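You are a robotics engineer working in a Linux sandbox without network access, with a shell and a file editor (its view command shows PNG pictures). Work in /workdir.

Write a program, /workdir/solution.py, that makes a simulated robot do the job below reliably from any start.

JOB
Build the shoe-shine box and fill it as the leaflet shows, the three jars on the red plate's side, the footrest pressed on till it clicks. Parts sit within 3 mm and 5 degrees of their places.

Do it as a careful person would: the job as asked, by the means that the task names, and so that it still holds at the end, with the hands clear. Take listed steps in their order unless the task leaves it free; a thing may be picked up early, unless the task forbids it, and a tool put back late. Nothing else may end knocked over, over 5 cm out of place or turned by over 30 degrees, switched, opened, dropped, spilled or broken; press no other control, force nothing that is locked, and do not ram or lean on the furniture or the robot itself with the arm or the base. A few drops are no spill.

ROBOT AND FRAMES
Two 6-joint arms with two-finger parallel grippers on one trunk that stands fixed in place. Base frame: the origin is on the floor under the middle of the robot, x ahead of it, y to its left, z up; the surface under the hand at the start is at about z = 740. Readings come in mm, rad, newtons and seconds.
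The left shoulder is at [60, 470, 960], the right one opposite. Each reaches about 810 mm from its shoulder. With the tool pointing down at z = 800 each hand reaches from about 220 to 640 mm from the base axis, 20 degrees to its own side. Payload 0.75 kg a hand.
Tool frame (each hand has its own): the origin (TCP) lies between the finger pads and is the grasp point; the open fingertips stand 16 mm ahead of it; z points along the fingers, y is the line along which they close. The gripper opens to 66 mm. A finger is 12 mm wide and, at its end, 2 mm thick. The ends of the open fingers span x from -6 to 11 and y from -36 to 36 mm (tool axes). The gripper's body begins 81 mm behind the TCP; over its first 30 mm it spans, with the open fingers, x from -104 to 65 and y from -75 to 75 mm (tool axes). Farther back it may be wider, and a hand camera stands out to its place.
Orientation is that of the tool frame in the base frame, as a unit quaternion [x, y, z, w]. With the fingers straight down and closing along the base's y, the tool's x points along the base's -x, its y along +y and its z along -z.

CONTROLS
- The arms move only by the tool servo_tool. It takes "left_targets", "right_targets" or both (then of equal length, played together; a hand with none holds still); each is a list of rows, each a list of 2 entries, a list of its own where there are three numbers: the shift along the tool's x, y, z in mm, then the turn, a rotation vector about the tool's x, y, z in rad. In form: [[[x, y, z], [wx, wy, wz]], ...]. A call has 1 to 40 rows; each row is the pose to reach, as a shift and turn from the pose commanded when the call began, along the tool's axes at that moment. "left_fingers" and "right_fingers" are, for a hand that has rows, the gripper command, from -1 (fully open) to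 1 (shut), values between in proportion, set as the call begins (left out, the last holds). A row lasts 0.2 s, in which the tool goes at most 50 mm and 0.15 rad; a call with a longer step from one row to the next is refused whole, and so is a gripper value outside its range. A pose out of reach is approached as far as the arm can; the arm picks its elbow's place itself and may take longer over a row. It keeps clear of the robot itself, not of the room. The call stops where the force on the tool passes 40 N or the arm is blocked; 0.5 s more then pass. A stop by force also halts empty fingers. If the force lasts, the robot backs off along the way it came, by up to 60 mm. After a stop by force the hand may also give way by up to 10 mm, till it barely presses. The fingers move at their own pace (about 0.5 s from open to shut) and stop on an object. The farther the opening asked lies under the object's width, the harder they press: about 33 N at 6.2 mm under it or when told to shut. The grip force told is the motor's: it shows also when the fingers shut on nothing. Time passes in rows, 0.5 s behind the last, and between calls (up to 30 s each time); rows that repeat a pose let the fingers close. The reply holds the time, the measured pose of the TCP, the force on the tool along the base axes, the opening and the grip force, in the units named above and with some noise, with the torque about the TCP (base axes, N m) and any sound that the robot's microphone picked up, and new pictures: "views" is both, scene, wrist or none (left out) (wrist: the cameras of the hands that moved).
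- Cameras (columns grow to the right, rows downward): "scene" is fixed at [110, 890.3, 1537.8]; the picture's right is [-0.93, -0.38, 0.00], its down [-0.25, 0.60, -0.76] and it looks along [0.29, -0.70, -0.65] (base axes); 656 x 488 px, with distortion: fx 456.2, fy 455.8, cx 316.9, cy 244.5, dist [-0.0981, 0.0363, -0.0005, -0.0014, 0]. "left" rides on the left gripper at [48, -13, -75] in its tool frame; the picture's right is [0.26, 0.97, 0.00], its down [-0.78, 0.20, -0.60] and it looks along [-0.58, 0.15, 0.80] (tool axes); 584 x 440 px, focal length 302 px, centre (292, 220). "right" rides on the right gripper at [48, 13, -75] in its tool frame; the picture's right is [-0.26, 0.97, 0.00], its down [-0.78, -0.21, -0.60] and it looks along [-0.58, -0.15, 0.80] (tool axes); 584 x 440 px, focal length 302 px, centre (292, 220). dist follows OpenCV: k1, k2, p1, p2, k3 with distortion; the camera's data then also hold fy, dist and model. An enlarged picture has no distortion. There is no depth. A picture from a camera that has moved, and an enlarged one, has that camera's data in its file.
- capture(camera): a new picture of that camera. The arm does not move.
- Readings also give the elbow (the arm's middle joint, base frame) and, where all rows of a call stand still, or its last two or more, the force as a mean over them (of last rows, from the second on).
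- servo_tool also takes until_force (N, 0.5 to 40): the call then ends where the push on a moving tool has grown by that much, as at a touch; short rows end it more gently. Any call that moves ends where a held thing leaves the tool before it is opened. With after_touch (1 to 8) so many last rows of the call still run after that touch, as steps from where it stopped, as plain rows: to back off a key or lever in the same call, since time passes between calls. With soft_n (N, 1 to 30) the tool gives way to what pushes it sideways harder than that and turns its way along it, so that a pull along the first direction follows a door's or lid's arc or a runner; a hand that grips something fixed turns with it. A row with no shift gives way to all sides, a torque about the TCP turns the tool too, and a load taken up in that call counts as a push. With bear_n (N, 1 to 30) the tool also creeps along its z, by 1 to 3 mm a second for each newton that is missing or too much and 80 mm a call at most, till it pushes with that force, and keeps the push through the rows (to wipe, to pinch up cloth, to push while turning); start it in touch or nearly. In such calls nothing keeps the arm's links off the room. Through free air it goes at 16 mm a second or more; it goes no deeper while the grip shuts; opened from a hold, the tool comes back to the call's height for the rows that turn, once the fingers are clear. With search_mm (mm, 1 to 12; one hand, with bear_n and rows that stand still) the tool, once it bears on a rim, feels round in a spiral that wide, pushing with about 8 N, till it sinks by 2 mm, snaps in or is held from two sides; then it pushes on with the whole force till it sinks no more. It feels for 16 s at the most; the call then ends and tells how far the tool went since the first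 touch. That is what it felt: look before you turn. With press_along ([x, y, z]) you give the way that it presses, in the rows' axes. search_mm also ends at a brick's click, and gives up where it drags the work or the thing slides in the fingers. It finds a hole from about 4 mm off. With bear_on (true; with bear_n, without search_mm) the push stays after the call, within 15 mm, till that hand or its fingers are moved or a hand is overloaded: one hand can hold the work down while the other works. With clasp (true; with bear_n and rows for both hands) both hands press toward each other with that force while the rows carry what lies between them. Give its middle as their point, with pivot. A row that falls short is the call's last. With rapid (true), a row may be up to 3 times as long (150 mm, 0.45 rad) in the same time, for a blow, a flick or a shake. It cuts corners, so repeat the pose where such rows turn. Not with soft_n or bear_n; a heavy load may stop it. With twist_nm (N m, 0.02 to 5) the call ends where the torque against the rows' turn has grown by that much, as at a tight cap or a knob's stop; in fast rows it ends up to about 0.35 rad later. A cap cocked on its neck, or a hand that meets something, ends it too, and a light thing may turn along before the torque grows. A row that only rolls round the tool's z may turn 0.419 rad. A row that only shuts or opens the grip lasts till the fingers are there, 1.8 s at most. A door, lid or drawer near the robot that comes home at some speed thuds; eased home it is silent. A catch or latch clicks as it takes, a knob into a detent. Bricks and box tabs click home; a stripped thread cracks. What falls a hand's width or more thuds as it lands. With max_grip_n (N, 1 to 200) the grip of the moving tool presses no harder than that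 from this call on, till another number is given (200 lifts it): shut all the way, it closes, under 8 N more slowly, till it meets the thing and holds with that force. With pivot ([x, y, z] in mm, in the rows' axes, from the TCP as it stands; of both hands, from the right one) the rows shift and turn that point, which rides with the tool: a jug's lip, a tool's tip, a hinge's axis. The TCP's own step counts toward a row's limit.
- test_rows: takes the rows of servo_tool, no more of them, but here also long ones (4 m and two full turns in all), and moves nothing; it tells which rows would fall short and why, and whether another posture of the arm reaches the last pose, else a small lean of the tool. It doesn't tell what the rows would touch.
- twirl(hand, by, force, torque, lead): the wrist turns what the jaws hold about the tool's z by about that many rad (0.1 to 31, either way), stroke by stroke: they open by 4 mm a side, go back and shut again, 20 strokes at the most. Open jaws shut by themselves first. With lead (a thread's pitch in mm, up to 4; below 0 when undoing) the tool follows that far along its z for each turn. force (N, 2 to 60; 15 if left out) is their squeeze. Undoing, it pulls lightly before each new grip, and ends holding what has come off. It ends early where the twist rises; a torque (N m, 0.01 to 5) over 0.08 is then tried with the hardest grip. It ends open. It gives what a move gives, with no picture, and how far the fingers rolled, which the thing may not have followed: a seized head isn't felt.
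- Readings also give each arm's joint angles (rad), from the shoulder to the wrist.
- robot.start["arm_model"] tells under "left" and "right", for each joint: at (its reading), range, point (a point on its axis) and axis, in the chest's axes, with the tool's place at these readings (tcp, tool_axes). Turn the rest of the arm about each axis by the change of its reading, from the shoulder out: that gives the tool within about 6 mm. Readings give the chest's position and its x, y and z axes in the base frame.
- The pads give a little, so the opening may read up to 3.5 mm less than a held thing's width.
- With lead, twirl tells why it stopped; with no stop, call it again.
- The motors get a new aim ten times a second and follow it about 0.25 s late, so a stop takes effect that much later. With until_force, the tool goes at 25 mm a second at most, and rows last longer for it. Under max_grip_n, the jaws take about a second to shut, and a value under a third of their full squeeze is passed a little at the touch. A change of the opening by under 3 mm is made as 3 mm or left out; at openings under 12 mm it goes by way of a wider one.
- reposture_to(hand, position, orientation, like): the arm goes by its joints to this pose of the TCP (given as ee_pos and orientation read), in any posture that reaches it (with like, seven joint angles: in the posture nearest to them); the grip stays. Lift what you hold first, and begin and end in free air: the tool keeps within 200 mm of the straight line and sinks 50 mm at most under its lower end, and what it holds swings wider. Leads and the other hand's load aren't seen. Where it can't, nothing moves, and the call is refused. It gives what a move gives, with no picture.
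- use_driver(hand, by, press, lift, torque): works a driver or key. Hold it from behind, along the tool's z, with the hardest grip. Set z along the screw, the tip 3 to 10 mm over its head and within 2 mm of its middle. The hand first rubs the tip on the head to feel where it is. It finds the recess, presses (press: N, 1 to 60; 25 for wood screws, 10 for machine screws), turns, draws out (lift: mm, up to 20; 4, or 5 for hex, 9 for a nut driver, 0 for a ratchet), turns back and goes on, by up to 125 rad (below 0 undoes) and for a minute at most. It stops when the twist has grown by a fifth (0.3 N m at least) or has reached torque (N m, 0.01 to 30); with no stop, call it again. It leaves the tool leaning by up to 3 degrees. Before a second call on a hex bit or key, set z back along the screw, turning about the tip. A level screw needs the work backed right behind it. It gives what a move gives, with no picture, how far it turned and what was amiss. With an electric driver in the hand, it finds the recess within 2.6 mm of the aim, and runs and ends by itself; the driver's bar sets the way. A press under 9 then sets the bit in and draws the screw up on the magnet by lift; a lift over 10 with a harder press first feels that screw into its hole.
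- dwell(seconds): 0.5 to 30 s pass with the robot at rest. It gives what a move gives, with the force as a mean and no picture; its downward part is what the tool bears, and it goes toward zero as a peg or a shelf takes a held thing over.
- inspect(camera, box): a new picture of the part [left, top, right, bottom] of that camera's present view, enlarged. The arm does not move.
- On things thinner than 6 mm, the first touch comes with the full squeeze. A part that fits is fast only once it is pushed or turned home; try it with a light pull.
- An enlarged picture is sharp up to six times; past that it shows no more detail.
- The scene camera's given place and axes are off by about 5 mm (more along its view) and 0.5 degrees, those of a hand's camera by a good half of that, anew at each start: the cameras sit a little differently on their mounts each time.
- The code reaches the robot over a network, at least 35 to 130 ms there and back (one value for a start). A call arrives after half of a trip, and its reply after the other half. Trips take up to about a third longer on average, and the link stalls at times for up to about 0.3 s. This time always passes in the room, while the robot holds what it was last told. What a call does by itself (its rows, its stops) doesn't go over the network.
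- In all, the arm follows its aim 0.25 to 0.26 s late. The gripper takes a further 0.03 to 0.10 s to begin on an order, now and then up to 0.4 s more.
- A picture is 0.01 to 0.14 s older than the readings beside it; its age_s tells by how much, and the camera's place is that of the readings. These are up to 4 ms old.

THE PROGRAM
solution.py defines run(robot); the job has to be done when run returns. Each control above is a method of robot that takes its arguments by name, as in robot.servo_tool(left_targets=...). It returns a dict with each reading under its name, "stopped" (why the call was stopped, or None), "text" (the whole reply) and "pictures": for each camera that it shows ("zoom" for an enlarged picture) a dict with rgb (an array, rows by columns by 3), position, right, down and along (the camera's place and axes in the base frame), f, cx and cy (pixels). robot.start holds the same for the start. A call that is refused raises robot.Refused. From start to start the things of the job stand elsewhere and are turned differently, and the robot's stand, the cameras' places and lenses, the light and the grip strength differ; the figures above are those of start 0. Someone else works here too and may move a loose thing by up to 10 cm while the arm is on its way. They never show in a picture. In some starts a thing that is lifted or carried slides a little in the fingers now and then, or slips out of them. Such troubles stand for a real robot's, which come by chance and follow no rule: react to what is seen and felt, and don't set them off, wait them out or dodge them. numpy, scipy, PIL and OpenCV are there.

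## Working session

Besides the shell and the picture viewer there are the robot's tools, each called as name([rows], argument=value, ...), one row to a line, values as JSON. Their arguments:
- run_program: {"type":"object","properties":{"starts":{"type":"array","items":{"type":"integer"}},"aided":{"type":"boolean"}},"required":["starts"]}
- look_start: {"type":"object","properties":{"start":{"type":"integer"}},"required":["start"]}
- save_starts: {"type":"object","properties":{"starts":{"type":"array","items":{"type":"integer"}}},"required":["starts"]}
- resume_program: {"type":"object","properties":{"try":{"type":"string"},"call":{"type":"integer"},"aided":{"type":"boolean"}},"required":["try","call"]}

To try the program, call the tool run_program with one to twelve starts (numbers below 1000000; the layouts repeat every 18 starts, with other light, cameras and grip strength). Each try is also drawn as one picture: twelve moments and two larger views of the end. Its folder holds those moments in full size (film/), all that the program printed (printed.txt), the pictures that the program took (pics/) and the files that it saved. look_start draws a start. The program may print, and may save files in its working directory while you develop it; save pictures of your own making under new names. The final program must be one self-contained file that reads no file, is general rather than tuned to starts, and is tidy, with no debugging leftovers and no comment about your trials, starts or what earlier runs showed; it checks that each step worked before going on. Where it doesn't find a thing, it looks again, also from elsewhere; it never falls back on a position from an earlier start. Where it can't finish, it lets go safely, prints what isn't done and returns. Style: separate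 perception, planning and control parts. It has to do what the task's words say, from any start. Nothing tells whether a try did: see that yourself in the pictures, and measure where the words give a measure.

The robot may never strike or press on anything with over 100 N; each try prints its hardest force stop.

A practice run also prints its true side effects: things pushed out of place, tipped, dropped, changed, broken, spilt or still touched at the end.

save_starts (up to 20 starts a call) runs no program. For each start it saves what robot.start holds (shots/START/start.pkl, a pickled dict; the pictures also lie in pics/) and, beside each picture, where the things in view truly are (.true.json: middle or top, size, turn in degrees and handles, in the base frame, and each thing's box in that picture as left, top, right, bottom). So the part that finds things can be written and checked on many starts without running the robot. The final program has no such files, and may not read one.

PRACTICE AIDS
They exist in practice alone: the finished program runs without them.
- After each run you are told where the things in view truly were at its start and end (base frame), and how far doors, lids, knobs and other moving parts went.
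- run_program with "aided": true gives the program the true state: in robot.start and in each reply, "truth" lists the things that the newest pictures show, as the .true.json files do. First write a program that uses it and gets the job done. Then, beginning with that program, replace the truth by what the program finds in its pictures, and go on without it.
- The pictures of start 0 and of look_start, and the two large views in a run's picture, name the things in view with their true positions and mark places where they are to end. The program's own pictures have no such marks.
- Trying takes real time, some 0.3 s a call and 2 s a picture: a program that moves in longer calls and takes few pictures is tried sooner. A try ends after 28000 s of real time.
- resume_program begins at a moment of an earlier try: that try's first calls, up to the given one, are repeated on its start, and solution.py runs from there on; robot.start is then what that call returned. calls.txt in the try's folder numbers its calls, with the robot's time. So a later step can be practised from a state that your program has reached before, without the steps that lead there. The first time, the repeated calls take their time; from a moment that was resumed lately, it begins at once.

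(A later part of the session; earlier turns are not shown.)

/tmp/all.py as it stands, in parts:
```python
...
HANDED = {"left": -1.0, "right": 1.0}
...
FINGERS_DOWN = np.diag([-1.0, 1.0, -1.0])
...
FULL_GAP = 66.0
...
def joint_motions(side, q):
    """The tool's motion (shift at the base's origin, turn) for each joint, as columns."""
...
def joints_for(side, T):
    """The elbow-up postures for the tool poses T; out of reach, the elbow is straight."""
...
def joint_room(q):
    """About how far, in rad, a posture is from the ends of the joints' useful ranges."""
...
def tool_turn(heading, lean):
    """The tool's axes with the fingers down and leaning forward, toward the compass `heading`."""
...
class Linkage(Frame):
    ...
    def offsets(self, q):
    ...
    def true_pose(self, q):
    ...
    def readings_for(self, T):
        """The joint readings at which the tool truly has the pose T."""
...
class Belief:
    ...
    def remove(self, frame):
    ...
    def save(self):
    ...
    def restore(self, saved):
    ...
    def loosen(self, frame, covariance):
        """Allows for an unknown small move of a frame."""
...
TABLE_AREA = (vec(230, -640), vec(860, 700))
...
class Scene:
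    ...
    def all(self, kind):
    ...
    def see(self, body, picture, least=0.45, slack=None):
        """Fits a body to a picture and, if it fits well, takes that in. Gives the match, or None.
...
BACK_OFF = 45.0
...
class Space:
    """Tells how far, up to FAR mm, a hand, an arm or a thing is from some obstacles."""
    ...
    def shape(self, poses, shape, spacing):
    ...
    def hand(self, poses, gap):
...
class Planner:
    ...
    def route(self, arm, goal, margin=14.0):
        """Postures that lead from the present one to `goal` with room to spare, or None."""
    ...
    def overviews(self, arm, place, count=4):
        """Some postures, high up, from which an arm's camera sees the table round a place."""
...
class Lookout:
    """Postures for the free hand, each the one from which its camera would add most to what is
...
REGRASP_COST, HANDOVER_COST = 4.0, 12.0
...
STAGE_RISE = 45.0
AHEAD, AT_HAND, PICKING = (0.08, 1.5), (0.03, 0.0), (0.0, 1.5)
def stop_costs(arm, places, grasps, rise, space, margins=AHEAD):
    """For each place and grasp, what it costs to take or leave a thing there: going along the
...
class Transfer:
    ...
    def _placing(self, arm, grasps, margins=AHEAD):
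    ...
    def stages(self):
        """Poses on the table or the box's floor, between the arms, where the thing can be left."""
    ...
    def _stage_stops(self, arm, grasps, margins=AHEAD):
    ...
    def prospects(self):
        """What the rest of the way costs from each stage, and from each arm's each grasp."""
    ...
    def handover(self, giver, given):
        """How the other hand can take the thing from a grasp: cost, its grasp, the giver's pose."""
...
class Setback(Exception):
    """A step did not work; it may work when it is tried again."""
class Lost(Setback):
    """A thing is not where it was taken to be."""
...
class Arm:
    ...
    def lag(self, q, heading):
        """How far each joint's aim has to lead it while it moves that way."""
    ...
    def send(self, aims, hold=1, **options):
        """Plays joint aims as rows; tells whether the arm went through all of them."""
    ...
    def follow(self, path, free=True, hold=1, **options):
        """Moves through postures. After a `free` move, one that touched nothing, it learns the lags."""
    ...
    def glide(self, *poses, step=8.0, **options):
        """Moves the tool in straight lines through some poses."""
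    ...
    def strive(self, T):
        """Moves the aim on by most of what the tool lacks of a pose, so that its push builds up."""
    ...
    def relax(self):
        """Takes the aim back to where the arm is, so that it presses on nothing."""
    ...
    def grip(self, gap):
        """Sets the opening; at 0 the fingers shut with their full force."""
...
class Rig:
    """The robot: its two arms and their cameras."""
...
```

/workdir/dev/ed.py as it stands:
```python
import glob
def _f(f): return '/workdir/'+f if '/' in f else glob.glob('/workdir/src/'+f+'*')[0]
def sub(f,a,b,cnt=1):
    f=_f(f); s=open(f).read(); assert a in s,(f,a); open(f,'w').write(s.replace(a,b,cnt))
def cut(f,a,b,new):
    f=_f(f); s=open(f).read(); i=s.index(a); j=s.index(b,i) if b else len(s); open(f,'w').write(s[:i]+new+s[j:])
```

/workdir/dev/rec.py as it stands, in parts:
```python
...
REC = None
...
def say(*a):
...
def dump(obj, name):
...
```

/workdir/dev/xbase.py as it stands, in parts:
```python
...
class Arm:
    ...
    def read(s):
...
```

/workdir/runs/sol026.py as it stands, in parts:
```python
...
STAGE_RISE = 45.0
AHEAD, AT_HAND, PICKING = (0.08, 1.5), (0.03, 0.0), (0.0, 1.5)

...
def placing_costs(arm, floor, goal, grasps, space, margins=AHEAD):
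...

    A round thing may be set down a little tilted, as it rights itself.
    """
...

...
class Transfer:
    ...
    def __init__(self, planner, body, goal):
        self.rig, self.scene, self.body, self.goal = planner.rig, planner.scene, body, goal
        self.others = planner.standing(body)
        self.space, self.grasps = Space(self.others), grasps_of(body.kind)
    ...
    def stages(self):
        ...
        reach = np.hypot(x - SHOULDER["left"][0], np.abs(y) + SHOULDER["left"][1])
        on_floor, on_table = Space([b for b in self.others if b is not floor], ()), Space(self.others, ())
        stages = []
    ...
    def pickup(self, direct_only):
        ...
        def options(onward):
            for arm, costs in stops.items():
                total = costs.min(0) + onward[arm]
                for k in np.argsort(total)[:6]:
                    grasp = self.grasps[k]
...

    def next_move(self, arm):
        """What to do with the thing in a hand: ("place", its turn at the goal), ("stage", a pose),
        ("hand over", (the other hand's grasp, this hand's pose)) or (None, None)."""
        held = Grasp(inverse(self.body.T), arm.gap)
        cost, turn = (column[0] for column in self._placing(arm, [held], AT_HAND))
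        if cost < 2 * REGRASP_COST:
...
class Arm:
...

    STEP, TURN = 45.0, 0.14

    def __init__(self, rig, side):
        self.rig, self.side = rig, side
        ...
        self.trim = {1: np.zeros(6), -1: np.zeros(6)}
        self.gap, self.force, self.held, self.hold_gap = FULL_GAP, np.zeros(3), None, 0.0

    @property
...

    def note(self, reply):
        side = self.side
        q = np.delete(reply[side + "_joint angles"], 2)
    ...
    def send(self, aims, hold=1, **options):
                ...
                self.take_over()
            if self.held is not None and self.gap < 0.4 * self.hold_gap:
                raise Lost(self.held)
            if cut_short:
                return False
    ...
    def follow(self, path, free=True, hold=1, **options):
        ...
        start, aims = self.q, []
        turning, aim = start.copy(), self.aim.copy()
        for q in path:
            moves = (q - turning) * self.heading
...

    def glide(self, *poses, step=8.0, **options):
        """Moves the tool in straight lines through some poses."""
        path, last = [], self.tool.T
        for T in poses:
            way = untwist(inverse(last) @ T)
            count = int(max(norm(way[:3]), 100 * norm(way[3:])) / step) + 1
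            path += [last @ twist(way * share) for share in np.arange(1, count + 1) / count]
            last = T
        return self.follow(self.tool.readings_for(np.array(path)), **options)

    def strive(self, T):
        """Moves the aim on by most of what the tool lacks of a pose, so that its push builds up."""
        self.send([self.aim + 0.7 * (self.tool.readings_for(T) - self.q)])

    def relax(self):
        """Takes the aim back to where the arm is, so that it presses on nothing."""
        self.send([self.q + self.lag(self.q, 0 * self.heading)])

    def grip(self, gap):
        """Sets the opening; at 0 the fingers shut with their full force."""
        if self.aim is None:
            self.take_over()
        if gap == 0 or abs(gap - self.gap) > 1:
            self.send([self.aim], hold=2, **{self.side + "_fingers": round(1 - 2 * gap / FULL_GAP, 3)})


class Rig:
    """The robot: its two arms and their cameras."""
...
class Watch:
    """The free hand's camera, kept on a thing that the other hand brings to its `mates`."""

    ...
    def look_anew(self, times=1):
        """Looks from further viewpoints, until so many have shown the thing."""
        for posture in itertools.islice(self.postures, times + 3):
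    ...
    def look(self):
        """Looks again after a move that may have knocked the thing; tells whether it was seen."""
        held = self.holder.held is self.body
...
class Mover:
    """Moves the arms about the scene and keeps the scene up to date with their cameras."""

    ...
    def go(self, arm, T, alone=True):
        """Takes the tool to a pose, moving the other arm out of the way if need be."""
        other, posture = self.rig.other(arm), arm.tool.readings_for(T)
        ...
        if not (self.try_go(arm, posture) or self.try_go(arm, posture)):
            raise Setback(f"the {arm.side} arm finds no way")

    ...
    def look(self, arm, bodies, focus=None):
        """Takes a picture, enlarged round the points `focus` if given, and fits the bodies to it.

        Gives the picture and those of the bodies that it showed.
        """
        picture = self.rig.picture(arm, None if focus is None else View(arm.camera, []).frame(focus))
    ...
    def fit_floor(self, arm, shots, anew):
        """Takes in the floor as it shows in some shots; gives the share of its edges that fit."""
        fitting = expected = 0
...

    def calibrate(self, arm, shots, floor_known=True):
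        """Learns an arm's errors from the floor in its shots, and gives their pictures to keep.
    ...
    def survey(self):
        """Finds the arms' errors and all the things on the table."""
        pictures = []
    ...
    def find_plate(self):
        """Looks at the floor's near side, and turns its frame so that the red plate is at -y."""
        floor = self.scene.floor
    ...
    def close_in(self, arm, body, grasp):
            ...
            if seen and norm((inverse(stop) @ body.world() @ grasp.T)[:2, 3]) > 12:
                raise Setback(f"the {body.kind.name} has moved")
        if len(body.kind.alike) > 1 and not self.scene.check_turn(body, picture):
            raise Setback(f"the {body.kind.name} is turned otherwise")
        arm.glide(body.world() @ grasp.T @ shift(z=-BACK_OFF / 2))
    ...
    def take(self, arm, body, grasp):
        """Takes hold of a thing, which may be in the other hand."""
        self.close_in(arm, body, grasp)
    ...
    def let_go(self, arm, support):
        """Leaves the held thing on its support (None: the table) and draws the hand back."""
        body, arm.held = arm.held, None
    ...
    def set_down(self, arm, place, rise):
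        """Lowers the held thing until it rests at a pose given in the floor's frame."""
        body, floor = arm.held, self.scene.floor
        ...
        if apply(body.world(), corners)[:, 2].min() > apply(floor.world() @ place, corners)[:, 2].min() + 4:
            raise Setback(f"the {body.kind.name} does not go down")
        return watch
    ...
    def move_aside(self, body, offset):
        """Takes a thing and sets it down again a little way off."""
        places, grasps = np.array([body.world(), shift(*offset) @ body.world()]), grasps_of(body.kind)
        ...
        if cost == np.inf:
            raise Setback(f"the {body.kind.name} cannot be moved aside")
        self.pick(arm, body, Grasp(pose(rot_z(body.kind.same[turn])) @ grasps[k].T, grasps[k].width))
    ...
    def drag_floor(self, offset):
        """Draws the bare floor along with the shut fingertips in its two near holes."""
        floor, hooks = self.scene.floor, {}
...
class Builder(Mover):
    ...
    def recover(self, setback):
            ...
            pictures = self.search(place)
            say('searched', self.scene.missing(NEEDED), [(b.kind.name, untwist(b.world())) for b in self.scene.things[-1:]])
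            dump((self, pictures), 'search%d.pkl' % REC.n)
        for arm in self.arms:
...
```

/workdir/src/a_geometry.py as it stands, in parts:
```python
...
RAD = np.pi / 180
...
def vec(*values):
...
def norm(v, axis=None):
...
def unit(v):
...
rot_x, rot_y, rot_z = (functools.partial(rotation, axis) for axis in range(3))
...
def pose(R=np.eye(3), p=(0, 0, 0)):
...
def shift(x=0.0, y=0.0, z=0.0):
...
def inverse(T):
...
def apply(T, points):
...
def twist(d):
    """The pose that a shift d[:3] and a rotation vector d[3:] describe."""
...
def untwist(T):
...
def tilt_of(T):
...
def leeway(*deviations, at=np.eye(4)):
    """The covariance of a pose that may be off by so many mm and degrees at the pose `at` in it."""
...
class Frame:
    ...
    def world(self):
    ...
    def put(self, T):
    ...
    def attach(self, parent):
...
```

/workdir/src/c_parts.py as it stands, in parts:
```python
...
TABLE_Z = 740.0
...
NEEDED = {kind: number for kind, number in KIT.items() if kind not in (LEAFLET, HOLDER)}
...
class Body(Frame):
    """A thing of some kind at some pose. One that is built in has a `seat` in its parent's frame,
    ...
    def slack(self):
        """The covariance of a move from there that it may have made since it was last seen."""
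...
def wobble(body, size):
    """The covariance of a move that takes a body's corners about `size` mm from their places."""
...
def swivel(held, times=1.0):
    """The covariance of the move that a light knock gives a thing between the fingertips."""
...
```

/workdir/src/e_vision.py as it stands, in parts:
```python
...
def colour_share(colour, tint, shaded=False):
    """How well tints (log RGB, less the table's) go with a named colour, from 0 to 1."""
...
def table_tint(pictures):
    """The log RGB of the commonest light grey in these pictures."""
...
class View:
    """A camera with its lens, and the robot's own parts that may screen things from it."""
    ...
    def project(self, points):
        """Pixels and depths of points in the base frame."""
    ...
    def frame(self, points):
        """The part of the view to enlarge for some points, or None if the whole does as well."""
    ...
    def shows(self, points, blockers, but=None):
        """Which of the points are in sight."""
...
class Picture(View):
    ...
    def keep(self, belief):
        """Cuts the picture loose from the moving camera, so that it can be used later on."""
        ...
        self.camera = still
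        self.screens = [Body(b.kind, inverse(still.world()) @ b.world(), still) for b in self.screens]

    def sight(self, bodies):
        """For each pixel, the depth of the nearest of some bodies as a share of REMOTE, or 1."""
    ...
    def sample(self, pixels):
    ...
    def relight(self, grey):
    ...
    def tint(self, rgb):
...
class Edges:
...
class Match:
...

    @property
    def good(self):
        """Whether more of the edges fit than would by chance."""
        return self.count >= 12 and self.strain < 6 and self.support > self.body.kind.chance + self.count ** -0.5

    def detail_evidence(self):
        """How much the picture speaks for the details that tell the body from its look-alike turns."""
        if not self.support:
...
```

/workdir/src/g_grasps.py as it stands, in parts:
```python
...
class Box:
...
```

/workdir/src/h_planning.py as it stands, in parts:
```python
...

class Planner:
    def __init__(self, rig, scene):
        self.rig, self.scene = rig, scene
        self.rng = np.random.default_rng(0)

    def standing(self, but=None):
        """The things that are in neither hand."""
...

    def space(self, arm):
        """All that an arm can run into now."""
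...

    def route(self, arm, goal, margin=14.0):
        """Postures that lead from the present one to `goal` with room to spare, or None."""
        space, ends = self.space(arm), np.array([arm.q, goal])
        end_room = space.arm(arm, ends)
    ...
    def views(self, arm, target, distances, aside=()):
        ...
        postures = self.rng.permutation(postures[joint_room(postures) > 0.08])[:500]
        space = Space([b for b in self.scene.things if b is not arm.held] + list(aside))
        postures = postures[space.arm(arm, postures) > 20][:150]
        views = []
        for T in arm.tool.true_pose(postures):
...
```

```bash
cd /workdir; python3 - <<'E'
exec(open('/workdir/dev/ed.py').read())
# ---- control
sub('j_','''    STEP, TURN = 45.0, 0.14
''','''    STEP, TURN = 45.0, 0.14
    STIFFNESS = vec(43, 265, 227, 10, 37, 10.4) * 1e3
''')
sub('j_','''        self.gap, self.force, self.held, self.hold_gap = FULL_GAP, np.zeros(3), None, 0.0
''','''        self.gap, self.force, self.held, self.shut = FULL_GAP, np.zeros(3), None, False
''')
sub('j_','''            if self.held is not None and self.gap < 0.4 * self.hold_gap:
                raise Lost(self.held)
''','''            for arm in self.rig.arms:
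                if arm.held is not None and arm.gap < 2:
                    raise Lost(arm.held)
''')
sub('j_','''        turning, aim = start.copy(), self.aim.copy()
''','''        turning, aim = start.copy(), start + self.lag(start, self.heading)
        aim = self.aim.clip(aim - 0.02, aim + 0.02)
''')
cut('j_','    def glide(','    def strive','''    def glide(self, *poses, step=8.0, **options):
        """Moves the tool in straight lines through some poses, as far as the joints allow."""
        path, last = [], self.tool.T
        for T in poses:
            way = untwist(inverse(last) @ T)
            count = int(max(norm(way[:3]), 100 * norm(way[3:])) / step) + 1
            path += [last @ twist(way * share) for share in np.arange(1, count + 1) / count]
            last = T
        path = self.tool.readings_for(np.array(path))
        within = np.logical_and.accumulate(joint_room(path) > min(joint_room(self.q), 0) - 0.025)
        return self.follow(path[within], **options) and within.all()

    def reach(self, T, within, tries=3, **options):
        """Glides gently to a pose, and again while it is farther off than that; tells whether it stayed unhindered."""
        return all(norm((self.tool.T - T)[:3, 3]) < within or self.glide(T, step=3, **options) for _ in range(tries))

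    def push(self, point, force):
        """Bears with a force on what the hand touches at a point; tells whether the robot went along."""
        J = joint_motions(self.side, self.q + self.tool.offsets(self.q))
        torques = J.T @ np.r_[force, np.cross(point, force)]
        aim = self.q + self.lag(self.q, np.tanh(torques / self.STIFFNESS / 0.005)) + torques / self.STIFFNESS
        return self.send(np.linspace(self.aim, aim, 4)[1:], hold=2)

''')
cut('j_','        if gap == 0 or abs','class Rig:','''        if gap == 0 or self.shut or abs(gap - self.gap) > 1:
            self.shut = gap == 0
            self.send([self.aim], hold=2, **{self.side + "_fingers": round(1 - 2 * min(gap / FULL_GAP, 1), 3)})


''')
# ---- planning
sub('h_','''        self.rng = np.random.default_rng(0)

    def standing''','''        self.rng, self.whim = np.random.default_rng(0), 0.0

    def standing''')
sub('h_','''class Planner:
    def __init__''','''class Planner:
    """Plans the arms' ways. Its `whim` is how much chance adds to a grasp's cost, so that a second try differs."""

    def __init__''')
cut('h_','    def space(self, arm):','    def route','''    def space(self, arm, others):
        """All that an arm can run into, with the other arm's bodies taken to be `others`."""
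        return Space([b for b in self.scene.things if b is not arm.held] + self.scene.rack + list(others))

''')
sub('h_','space, ends = self.space(arm), np.array([arm.q, goal])','space, ends = self.space(arm, self.rig.other(arm).bodies), np.array([arm.q, goal])')
sub('h_','''        space = Space([b for b in self.scene.things if b is not arm.held] + list(aside))
        postures = postures[space.arm(arm, postures) > 20][:150]
''','''        postures = postures[arm.tool.true_pose(postures)[:, 2, 3] > TABLE_Z + 55]
        postures = postures[self.space(arm, aside).arm(arm, postures) > 20][:150]
''')
sub('i_','''        self.rig, self.scene, self.body, self.goal = planner.rig, planner.scene, body, goal
''','''        self.planner, self.rig, self.scene, self.body, self.goal = planner, planner.rig, planner.scene, body, goal
''')
sub('i_','''on_floor, on_table = Space([b for b in self.others if b is not floor], ()), Space(self.others, ())''','''on_floor = Space([b for b in self.others if b is not floor], ())
        on_table = Space(self.others + self.scene.rack, ())''')
sub('i_','''total = costs.min(0) + onward[arm]
''','''total = costs.min(0) + onward[arm] + self.planner.whim * self.planner.rng.random(len(self.grasps))
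''')
sub('i_','AHEAD, AT_HAND, PICKING = (0.08, 1.5), (0.03, 0.0), (0.0, 1.5)','AHEAD, AT_HAND, AT_LAST, PICKING = (0.08, 1.5), (0.03, 0.0), (0.0, -1.5), (0.0, 1.5)')
sub('i_','''    def next_move(self, arm):''','''    def best_stage(self, arm, onward=0.0):
        """Where the thing in a hand can best be left, if going on from each stage costs that much: cost, pose."""
        costs = self._stage_stops(arm, [arm.grasp], AT_HAND)[..., 0] + np.reshape(onward, (-1, 1))
        if not np.isfinite(costs).any():
            return np.inf, None
        stage, turn = np.unravel_index(costs.argmin(), costs.shape)
        return costs.min(), self.stages[stage] @ self.turns[turn]

    def next_move(self, arm):''')
cut('i_','        held = Grasp(inverse(self.body.T), arm.gap)\n        cost, turn','', '''        cost, turn = (column[0] for column in self._placing(arm, [arm.grasp], AT_HAND))
        staged, stage = (np.inf, None) if cost < 2 * REGRASP_COST else self.best_stage(arm, self.prospects[0])
        if min(cost, staged) < np.inf:
            return ("place", turn) if cost <= staged else ("stage", stage)
        cost, *meeting = self.handover(arm, arm.grasp)
        return ("hand over", meeting) if cost < np.inf else (None, None)
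''')
sub('j_','''    def note(self, reply):
        side = self.side''','''    @property
    def grasp(self):
        """How the hand holds its thing now."""
        return Grasp(inverse(self.held.T), self.gap)

    def note(self, reply):
        side = self.side''')
E
cat > src/k_moves.py <<'E'


# ======================================================================================
# Control: going and looking
# ======================================================================================

SURVEY = {
    "left": ((400, 100, 1020, -25, -10), (400, 130, 950, -40, 15), (300, 100, 1020, -25, -10), (400, 100, 960, 0, -25),
             (500, 220, 1020, -75, -10), (350, 340, 1020, -25, -25), (400, 520, 1020, -25, -25),
             (400, 520, 960, 0, -25), (550, 400, 960, 75, -25), (400, 340, 1020, 0, -25), (330, 200, 980, 5, 30)),
    "right": ((350, -80, 1020, 0, -10), (400, -60, 950, 40, 15), (300, -80, 1020, 25, -10), (500, -130, 980, 75, 5),
              (350, -260, 1020, 25, -10), (300, -260, 1020, -10, -10), (450, -320, 1020, 0, -25),
              (550, -320, 1020, 75, -10), (600, -440, 960, 75, -10), (570, -500, 960, 40, -5),
              (350, -440, 960, 25, -25)),
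}


def survey_postures(side):
    return np.array([joints_for(side, pose(tool_turn(heading * RAD, lean * RAD), place))
                     for *place, heading, lean in SURVEY[side]])


class Scout:
    """Moves the arms about the scene and keeps the scene up to date with their cameras."""

    def __init__(self, robot):
        self.rig = Rig(robot)
        self.belief, self.arms = self.rig.belief, self.rig.arms
        self.scene = Scene(self.belief)
        self.planner = Planner(self.rig, self.scene)

    def try_go(self, arm, posture):
        for margin in (14.0, 7.0):
            path = self.planner.route(arm, posture, margin)
            if path is not None:
                return arm.follow(path)
        return False

    def go(self, arm, T, alone=True):
        """Takes the tool to a pose, moving the other arm out of the way if need be."""
        other, posture = self.rig.other(arm), arm.tool.readings_for(T)
        ways = np.linspace(arm.q, posture, 12)
        if alone and other.held is None and Space(other.bodies, ()).arm(arm, ways).min() < 20:
            self.park(other)
        if not (self.try_go(arm, posture) or self.try_go(arm, posture)):
            raise Setback(f"the {arm.side} arm finds no way")

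    def park(self, arm):
        posture = joints_for(arm.side, pose(FINGERS_DOWN, (330, -HANDED[arm.side] * 450, 1030)))
        if norm(arm.q - posture) > 0.1:
            self.try_go(arm, posture)

    def look(self, arm, bodies, focus=None):
        """Takes a picture, enlarged round the points `focus` if given, and fits the bodies to it.

        Gives the picture and those of the bodies that it showed.
        """
        picture = self.rig.picture(arm, None if focus is None else View(arm.camera, []).frame(focus))
        seen = [body for body in bodies if self.scene.see(body, picture, body.slack())]
        if self.scene.floor.misses > 2:
            raise Lost(self.scene.floor)
        return picture, seen

    def shoot(self, arm, postures):
        """Pictures, one after another, from those of some postures that the arm gets to."""
        if len(postures):
            self.park(self.rig.other(arm))
        for posture in postures:
            if self.try_go(arm, posture):
                arm.grip(FULL_GAP)
                yield self.rig.picture(arm)

    def fit_floor(self, arm, shots, anew):
        """Takes in the floor as it shows in some shots; gives the share of its edges that fit."""
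        floor, fitting, expected = self.scene.floor, 0, 0
        for n, (q, picture) in enumerate(shots):
            arm.tool.note(q, self.belief)
            if anew and n == 0:
                self.scene.locate_floor([picture])
            match = self.scene.see(floor, picture, least=0.5)
            fitting += match.support * match.count if match else 0
            expected += match.count if match else len(Edges(picture, floor, self.scene.things, floor))
        return fitting / (expected + 40)

    def calibrate(self, arm, shots, floor_known):
        """Learns an arm's errors from the floor in its shots, each a posture and a picture.

        One false match would mislead all later ones, so it begins with different shots till they agree.
        """
        now, before, best = arm.q, self.belief.save(), (0.25, self.belief.save())
        for anew, first in itertools.product((False, True)[not floor_known:], range(min(len(shots), 4))):
            self.belief.restore(before)
            agreement = self.fit_floor(arm, shots[first:] + shots[:first], anew)
            say('calibrate', arm.side, anew, first, '%.2f' % agreement)
            if agreement > best[0] + 0.1 * (anew and floor_known):
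                best = agreement, self.belief.save()
            if agreement > 0.6:
                break
        self.belief.restore(best[1])
        for q, picture in shots:
            arm.tool.note(q, self.belief)
            self.scene.see(self.scene.floor, picture, least=0.55)
            picture.keep(self.belief)
        arm.tool.note(now, self.belief)

    def survey_shots(self, arm):
        return [(arm.q, picture) for picture in self.shoot(arm, survey_postures(arm.side))]

    def survey(self):
        """Finds the arms' errors and all the things on the table."""
        pictures = []
        for arm in self.arms:
            shots = self.survey_shots(arm)
            arm.camera.grey = table_tint([picture for _, picture in shots])
            for _, picture in shots:
                picture.relight(arm.camera.grey)
            for (_, picture), finger in itertools.product(shots[:2], arm.fingers.values()):
                self.scene.see(finger, picture, least=0.45)
            self.calibrate(arm, shots, floor_known=bool(pictures))
            pictures += [picture for _, picture in shots]
        self.scene.find_kit(pictures)
        self.scene.floor.misses = 0
        for picture in pictures:
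            self.belief.remove(picture.camera)
        return pictures

    def collect(self, postures):
        """Pictures to keep, from the postures `postures(arm)` of each free arm."""
        return [picture.keep(self.belief) for arm in self.arms if arm.held is None
                for picture in self.shoot(arm, postures(arm))]

    def search(self, place, hints, thorough=False):
        """Checks the things round a place and looks for the missing ones: there, then all over the table."""
        scene, pictures = self.scene, self.collect(lambda arm: self.planner.overviews(arm, place))
        scene.review(pictures)
        dump((self, pictures), 'search%d.pkl' % REC.n)
        if not thorough:
            scene.find_strays(pictures, (place[:2] - 170, place[:2] + 170), 0.4, hints)
        if thorough or scene.missing(NEEDED):
            more = self.collect(lambda arm: survey_postures(arm.side) + self.planner.rng.normal(size=6) * 0.05)
            scene.review(more)
            pictures += more
            dump((self, pictures), 'search%d.pkl' % REC.n)
            scene.find_strays(pictures, TABLE_AREA, 0.28, hints)
        say('searched', {k.name: n for k, n in scene.missing(NEEDED).items()}, [(b.kind.name, untwist(b.world())) for b in scene.things[-1:]])
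        for picture in pictures:
            self.belief.remove(picture.camera)

    def find_plate(self):
        """Looks at the floor's near side, and turns its frame so that the red plate is at -y."""
        floor = self.scene.floor
        if floor.world()[0, 1] < 0:
            self.belief.turn(floor, pose(rot_z(np.pi)))
        side = np.array([(x, -98, z) for x in np.linspace(-35, 35, 15) for z in (-5, -8, -11)])
        for arm, back in itertools.product(self.arms, (60, 30)):
            spot = apply(floor.world(), (0, -98, 0)) + (-back, -40 * HANDED[arm.side], 150)
            try:
                self.go(arm, pose(tool_turn(20 * RAD * HANDED[arm.side], 15 * RAD), spot))
            except Setback:
                continue
            if not self.look(arm, [floor])[1]:
                continue
            points = apply(floor.world(), side)
            picture, _ = self.look(arm, [], points)
            points = points[picture.shows(points, self.scene.things, floor)]
            if len(points) > 10:
                tints = picture.tint(picture.sample(picture.project(points[None])[0]))
                red, tan = (colour_share(colour, tints).mean() for colour in ("red", "tan"))
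                if abs(red - tan) > 0.3:
                    self.belief.turn(floor, pose(rot_z(np.pi * (tan > red))))
                    return
        raise Lost(floor)


class Watch:
    """The free hand's camera, kept on a thing that the other hand brings to its `mates`."""

    def __init__(self, scout, holder, mates, points, last):
        self.scout, self.holder, self.body, self.points = scout, holder, holder.held, points
        lookout = Lookout(scout.planner, holder, mates, points, last)
        self.arm, self.subjects, self.postures = lookout.arm, lookout.subjects, iter(lookout)
        self.arm.grip(FULL_GAP)

    def _shows_it(self):
        focus = np.r_[self.points, apply(self.body.world(), self.body.shape.spots)]
        return self.body in self.scout.look(self.arm, self.subjects, focus)[1]

    def look_anew(self, times=1):
        """Looks from further viewpoints, until so many have shown the thing."""
        for posture in itertools.islice(self.postures, times + 3):
            times -= self.scout.try_go(self.arm, posture) and self._shows_it()
            if not times:
                return True
        return self.body in self.scout.look(self.holder, self.subjects)[1]

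    def look(self):
        """Looks again after a move that may have knocked the thing; tells whether it was seen."""
        held = self.holder.held is self.body
        self.scout.belief.loosen(self.body, swivel(self.body) if held else wobble(self.body, 1.0))
        return self._shows_it() or self.look_anew()


# ======================================================================================
# Control: taking, carrying and leaving things
# ======================================================================================

class Mover(Scout):
    def reaches(self, arm, T):
        posture = arm.tool.readings_for(T)
        return joint_room(posture) > 0 and Space(self.planner.standing()).arm(arm, posture[None])[0] > 8

    def sight_on(self, arm, body, grasp):
        """Brings the hand before a thing, looking at it on the way."""
        for back in (2.2 * BACK_OFF, BACK_OFF):
            stop = body.world() @ grasp.T @ shift(z=-back)
            if back > BACK_OFF and not self.reaches(arm, stop):
                continue
            self.go(arm, stop)
            picture, seen = self.look(arm, [body])
            if not seen and (back == BACK_OFF or in_sight(body, picture, self.scene.things)[1] > 0.3):
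                raise Lost(body)
            if seen and norm((inverse(stop) @ body.world() @ grasp.T)[:2, 3]) > 12:
                raise Setback(f"the {body.kind.name} has moved")
            if seen and not self.scene.check_turn(body, picture):
                raise Setback(f"the {body.kind.name} is turned otherwise")

    def close_in(self, arm, body, grasp):
        """Brings the open fingers round a thing: aims them just before it, then goes in straight."""
        backs = np.linspace(BACK_OFF, 0, 16)
        way, wide = body.world() @ grasp.T @ shift(z=-backs), min(FULL_GAP, grasp.opening + 10)
        roomy = Space([b for b in self.scene.things if b is not body]).hand(way[::3], wide).min() > 7
        before = backs[max(0, np.argmin(Space([body], ()).hand(way, 0) > 5) - 1)]
        arm.grip(wide if roomy else grasp.opening)
        self.sight_on(arm, body, grasp)
        unhindered = arm.reach(body.world() @ grasp.T @ shift(z=-before), 1.5)
        unhindered = unhindered and arm.glide(body.world() @ grasp.T, step=4)
        if unhindered:
            self.look(arm, [body])
        if not (unhindered and arm.reach(body.world() @ grasp.T, 1.5, 2)):
            self.withdraw(arm, arm.gap)
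            raise Setback(f"the hand does not get round the {body.kind.name}")

    def take(self, arm, body, grasp):
        """Takes hold of a thing, which may be in the other hand."""
        self.close_in(arm, body, grasp)
        opening = arm.gap
        arm.grip(0)
        if abs(arm.gap - grasp.width + 1.5) > 5:
            self.withdraw(arm, opening)
            raise Lost(body)
        self.belief.attach(body, arm.tool)
        self.belief.loosen(body, leeway(0.7, 1.5, 0.7, 1.5, 1.5, 2.5, at=grasp.T))
        arm.held = body
        if body.kind.round:
            self.belief.turn(body, pose(rot_z(np.arctan2(-body.T[1, 0], body.T[1, 1]))))

    def check_hold(self, arm):
        """Looks how the thing sits in the hand, where it may have slid down or swung round."""
        body, tool = arm.held, arm.tool.T
        picture, _ = self.look(arm, [self.scene.floor])
        down, pad = -unit(tool[2, :3] * (1, 0, 1)), shift(2.5, 0, 11)
        starts = [tool @ pad @ pose(rot_y(angle * RAD), slide * down) @ inverse(pad) @ body.T
                  for slide, angle in itertools.product((0, 11, 22), (0, -15, 15, -35, 35)) if slide or angle]
        if not self.scene.see(body, picture, body.slack(), starts):
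            self.belief.loosen(body, swivel(body, 2))

    def pick(self, arm, body, grasp):
        self.park(self.rig.other(arm))
        self.take(arm, body, grasp)
        arm.glide(shift(z=40) @ arm.tool.T, free=False)
        self.check_hold(arm)

    def withdraw(self, arm, opening):
        arm.grip(opening)
        arm.glide(arm.tool.T @ shift(z=-BACK_OFF), free=False)

    def let_go(self, arm, support):
        """Leaves the held thing on its support (None: the table) and draws the hand back."""
        arm.relax()
        body, arm.held = arm.held, None
        self.belief.attach(body, support)
        if body.kind.round and tilt_of(body.world()) < 0.3:
            body.put(righted(body))
        self.belief.loosen(body, leeway(0.7, 0.7, 0.5, 1, 1, 1))
        self.withdraw(arm, arm.gap + 14)

    def require_room(self, arm, place, rise):
        """Makes sure that the hand, as it holds its thing now, can leave it at a pose in the floor's frame."""
        places = self.scene.floor.world() @ place[None]
        if stop_costs(arm, places, [arm.grasp], rise, Space(self.planner.standing()), AT_LAST).min() == np.inf:
            raise Setback(f"the {arm.held.kind.name} has slid in the fingers")

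    def bring(self, arm, place, rise, height, mates, points):
        """Carries the held thing to some height over a pose in the floor's frame; gives a watch on it."""
        body, floor = arm.held, self.scene.floor
        self.go(arm, shift(z=height) @ floor.world() @ place @ inverse(body.T))
        self.check_hold(arm)
        self.require_room(arm, place, rise)
        watch = Watch(self, arm, mates, apply(floor.world(), points), floor.world() @ place @ inverse(body.T))
        if not watch.look_anew():
            raise Setback(f"the {body.kind.name} cannot be made out in the hand")
        return watch

    def touch_down(self, arm, T, depths):
        """Lowers the tool to ever greater depths under a pose, until it stays behind."""
        for depth in depths:
            if not arm.glide(shift(z=-depth) @ T, step=3, free=False) or arm.tool.T[2, 3] > T[2, 3] - depth + 2:
                break

    def set_down(self, arm, place, rise, within=4.0):
        """Lowers the held thing until it rests at a pose given in the floor's frame."""
        body, floor, corners = arm.held, self.scene.floor, np.vstack(arm.held.shape.corners)

        def tool_at(height):
            return shift(z=height) @ floor.world() @ place @ inverse(body.T)

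        watch = self.bring(arm, place, rise, rise + 12, [floor], apply(place, [body.shape.middle]))
        watch.look_anew()
        arm.glide(tool_at(rise + 6), tool_at(7), step=5, free=False)
        watch.look()
        for _ in range(3):
            arm.glide(tool_at(5), step=3, free=False)
            for _ in range(3):
                if norm((arm.tool.T - tool_at(0))[:2, 3]) > 0.7:
                    arm.glide(tool_at(4), step=3, free=False)
            self.touch_down(arm, tool_at(0), (2, 5, 8, 11))
            watch.look()
            off = apply(body.world(), corners) - apply(floor.world() @ place, corners)
            low = apply(body.world(), corners)[:, 2].min() - apply(floor.world() @ place, corners)[:, 2].min()
            say('set down', off.mean(0), 'low %.1f' % low, 'tilt %.1f' % (tilt_of(body.world()) / RAD))
            if low > 10:
                raise Setback(f"the {body.kind.name} does not go down")
            if norm(off[corners[:, 2].argsort()[:16]].mean(0)[:2]) < within:
                break
        return watch

    def put_away(self, arm, transfer):
        """Sets the held thing down at a free spot or, failing that, on whatever lies below it."""
        try:
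            stage = transfer.best_stage(arm)[1]
            if stage is None:
                raise Setback(f"there is no place for the {arm.held.kind.name}")
            self.set_down(arm, inverse(self.scene.floor.world()) @ stage, STAGE_RISE)
        except Lost:
            raise
        except Setback:
            lowest = apply(arm.held.world(), np.vstack(arm.held.shape.corners))[:, 2].min()
            self.touch_down(arm, arm.tool.T, np.arange(6, lowest - TABLE_Z + 25, 6))
        self.let_go(arm, None)

    def hand_over(self, giver, grasp, meeting):
        body = giver.held
        self.go(giver, meeting)
        self.check_hold(giver)
        self.take(self.rig.other(giver), body, grasp)
        giver.held = None
        self.withdraw(giver, giver.gap + 14)
        self.check_hold(self.rig.other(giver))

    def move_aside(self, body, offset):
        """Takes a thing and sets it down again a little way off."""
        places, grasps = np.array([body.world(), shift(*offset) @ body.world()]), grasps_of(body.kind)
        turns, space = pose(rot_z(body.kind.same)), Space(self.planner.standing(body))
        costs = np.array([stop_costs(arm, places[:, None] @ turns, grasps, 30, space).sum(0) for arm in self.arms])
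        costs += [grasp.cost for grasp in grasps]
        if costs.min() == np.inf:
            raise Setback(f"the {body.kind.name} cannot be moved aside")
        side, turn, k = np.unravel_index(costs.argmin(), costs.shape)
        arm = self.arms[side]
        self.pick(arm, body, Grasp(turns[turn] @ grasps[k].T, grasps[k].width))
        self.set_down(arm, inverse(self.scene.floor.world()) @ places[1], 20)
        self.let_go(arm, None)

    def hook_in(self, arm):
        """Puts the shut fingertips into a near hole of the floor; gives the tool's pose there."""
        floor, hook = self.scene.floor, self.planner.hook(arm)
        arm.grip(FULL_GAP / 2)
        self.go(arm, shift(z=40) @ floor.world() @ hook, alone=False)
        if not self.look(arm, [floor])[1]:
            raise Lost(floor)
        arm.grip(0)
        for _ in range(5):
            arm.reach(shift(z=11) @ floor.world() @ hook, 1.5)
            arm.glide(floor.world() @ hook, step=3, free=False)
            if (arm.tool.T - floor.world() @ hook)[2, 3] < 3:
                return floor.world() @ hook
        raise Setback("the fingertips do not go into the floor's hole")

    def drag_floor(self, offset):
        """Draws the bare floor along with the shut fingertips in its two near holes."""
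        floor, length, way = self.scene.floor, norm(offset), unit(offset)
        hooks = {arm: self.hook_in(arm) for arm in self.arms}
        for _ in range(int(length / 3) + 10):
            gone = min((arm.tool.T - hooks[arm])[:2, 3] @ way for arm in self.arms)
            if gone > length + 1:
                break
            for arm in self.arms:
                arm.strive(shift(*way * min(gone + 6, length + 5)) @ hooks[arm])
        say('drag', [(arm.tool.T - hooks[arm])[:3, 3] for arm in self.arms], [a.force for a in self.arms])
        for arm in self.arms:
            arm.relax()
        self.belief.loosen(floor, leeway(3, 3, 0.1, 0.05, 0.05, 1.5))
        drawn = np.mean([(arm.tool.T - hooks[arm])[:2, 3] for arm in self.arms], axis=0) - 2 * way
        floor.put(shift(*drawn) @ floor.T)
        for arm in self.arms:
            arm.glide(shift(z=70) @ arm.tool.T, free=False)
            arm.grip(FULL_GAP)
        if not all([self.look(arm, [floor])[1] for arm in self.arms]):
            raise Lost(floor)
E
python3 - <<'E'
exec(open('/workdir/dev/ed.py').read())
sub('e_','''        self.screens = [Body(b.kind, inverse(still.world()) @ b.world(), still) for b in self.screens]
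''','''        self.screens = [Body(b.kind, inverse(still.world()) @ b.world(), still) for b in self.screens]
        return self
''')
E
grep -h "drag\|floor move" runs/02[4-6]*/say.txt | cut -c1-200 | tail -8; grep -c "at \[" runs/026*/say.txt; sed -n '/long panel/,/CHECKPOINT/p' runs/026_start26/say.txt | sed -n 1,24p | cut -c1-170
```

```text
[51] floor move [0. 0.] 0
[51] floor move [0. 0.] 0
[51] floor move [0. 0.] 0
[51] floor move [0. 0.] 0
[51] floor move [0. 0.] 0
[51] floor move [0. 0.] 0
runs/026_start20/say.txt:17
runs/026_start21/say.txt:49
runs/026_start23/say.txt:64
runs/026_start25/say.txt:55
runs/026_start26/say.txt:49
runs/026_start27/say.txt:60
[218] pick long panel left [-75.     0.    33.     0.     2.62   0.  ]
[230] place
[244]    hover 4 [ 0.2 -0.1 -0.3  0.2 -0.3 -0.1] aside [-2.  0. -2.  0.] lean [-0.1 -0.1 -1.6 -1.5]
[245]    at [-2.5 -1.  49.9 -2.7 -2.4 41.3]
[246] long panel [-2.5 -0.7 50.  -2.7 -0.8 40.8] [ 0.3 -0.3  2.6] hand [ -48.3    0.    65.5   -0.1 -150.     0.2]
[249]    hover 2 [-0.   0.4 -0.  -0.   0.1 -0.8] aside [1.4 0.  1.4 0. ] lean [-0.1 -0.1 -1.6 -1.5]
[250]    at [ 0.1  0.  41.4 -0.1 -1.5 32.3]
[251] long panel [-0.8 -0.2 41.4 -0.9 -0.6 32.8] [ 0.8 -1.5  3.1] hand [ -47.9   -0.    65.2    0.  -150.     0.1]
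[252]    at [-0.3 -0.5 25.8 -0.3 -0.5 25.4]
[253] long panel [-1.  -0.3 25.6 -1.  -0.5 25.3] [ 1.5 -2.2  1.7] hand [ -47.4   -0.1   65.     0.2 -150.     0.2]
[254]    at [-1.  -0.7 12.4 -1.   0.1 11.5]
[255] long panel [-0.4 -0.8 12.4 -0.4  1.1 12.1] [0.3 1.5 3.1] hand [ -47.8    0.2   65.1   -0.2 -150.1    0.3]
[256]    at [-0.4 -1.2  1.2 -0.4  0.7  0.7]
[257] long panel [-0.7 -1.2  1.1 -0.7  0.8  0.3] [0.2 2.2 3.6] hand [ -47.5    0.3   65.1   -0.2 -150.1    0.3]
[261] left True 1.6 mm 0.4 deg
[261] CHECKPOINT long panel[-0.3 -0.   0.1 -0.   0.   0.1] cpu 79 t=461
[261] pick long panel left [92.    0.   33.   -3.08 -0.    0.61]
[272] stage
[285] pick long panel right [-22.     0.    33.     3.03   0.     0.81]
[297] place
[309]    hover 1 [ 0.1 -0.1 -0.4  0.1  0.3 -0.6] aside [-2.  0. -2.  0.] lean [-0.4 -0.5  0.3 -0.5]
[310]    at [-2.  -0.4 50.6 -2.1 -0.5 42.3]
[311] long panel [-2.1 -0.6 50.9 -2.3 -0.8 42.7] [3.4 1.3 2.8] hand [  1.4  -0.   39.6 173.8   0.7  46.6]
[318]    hover 6 [ 0.1 -0.9  0.3  0.1 -0.5  0.6] aside [1.4 0.  1.4 0. ] lean [-0.4 -0.5  0.3 -0.5]
```

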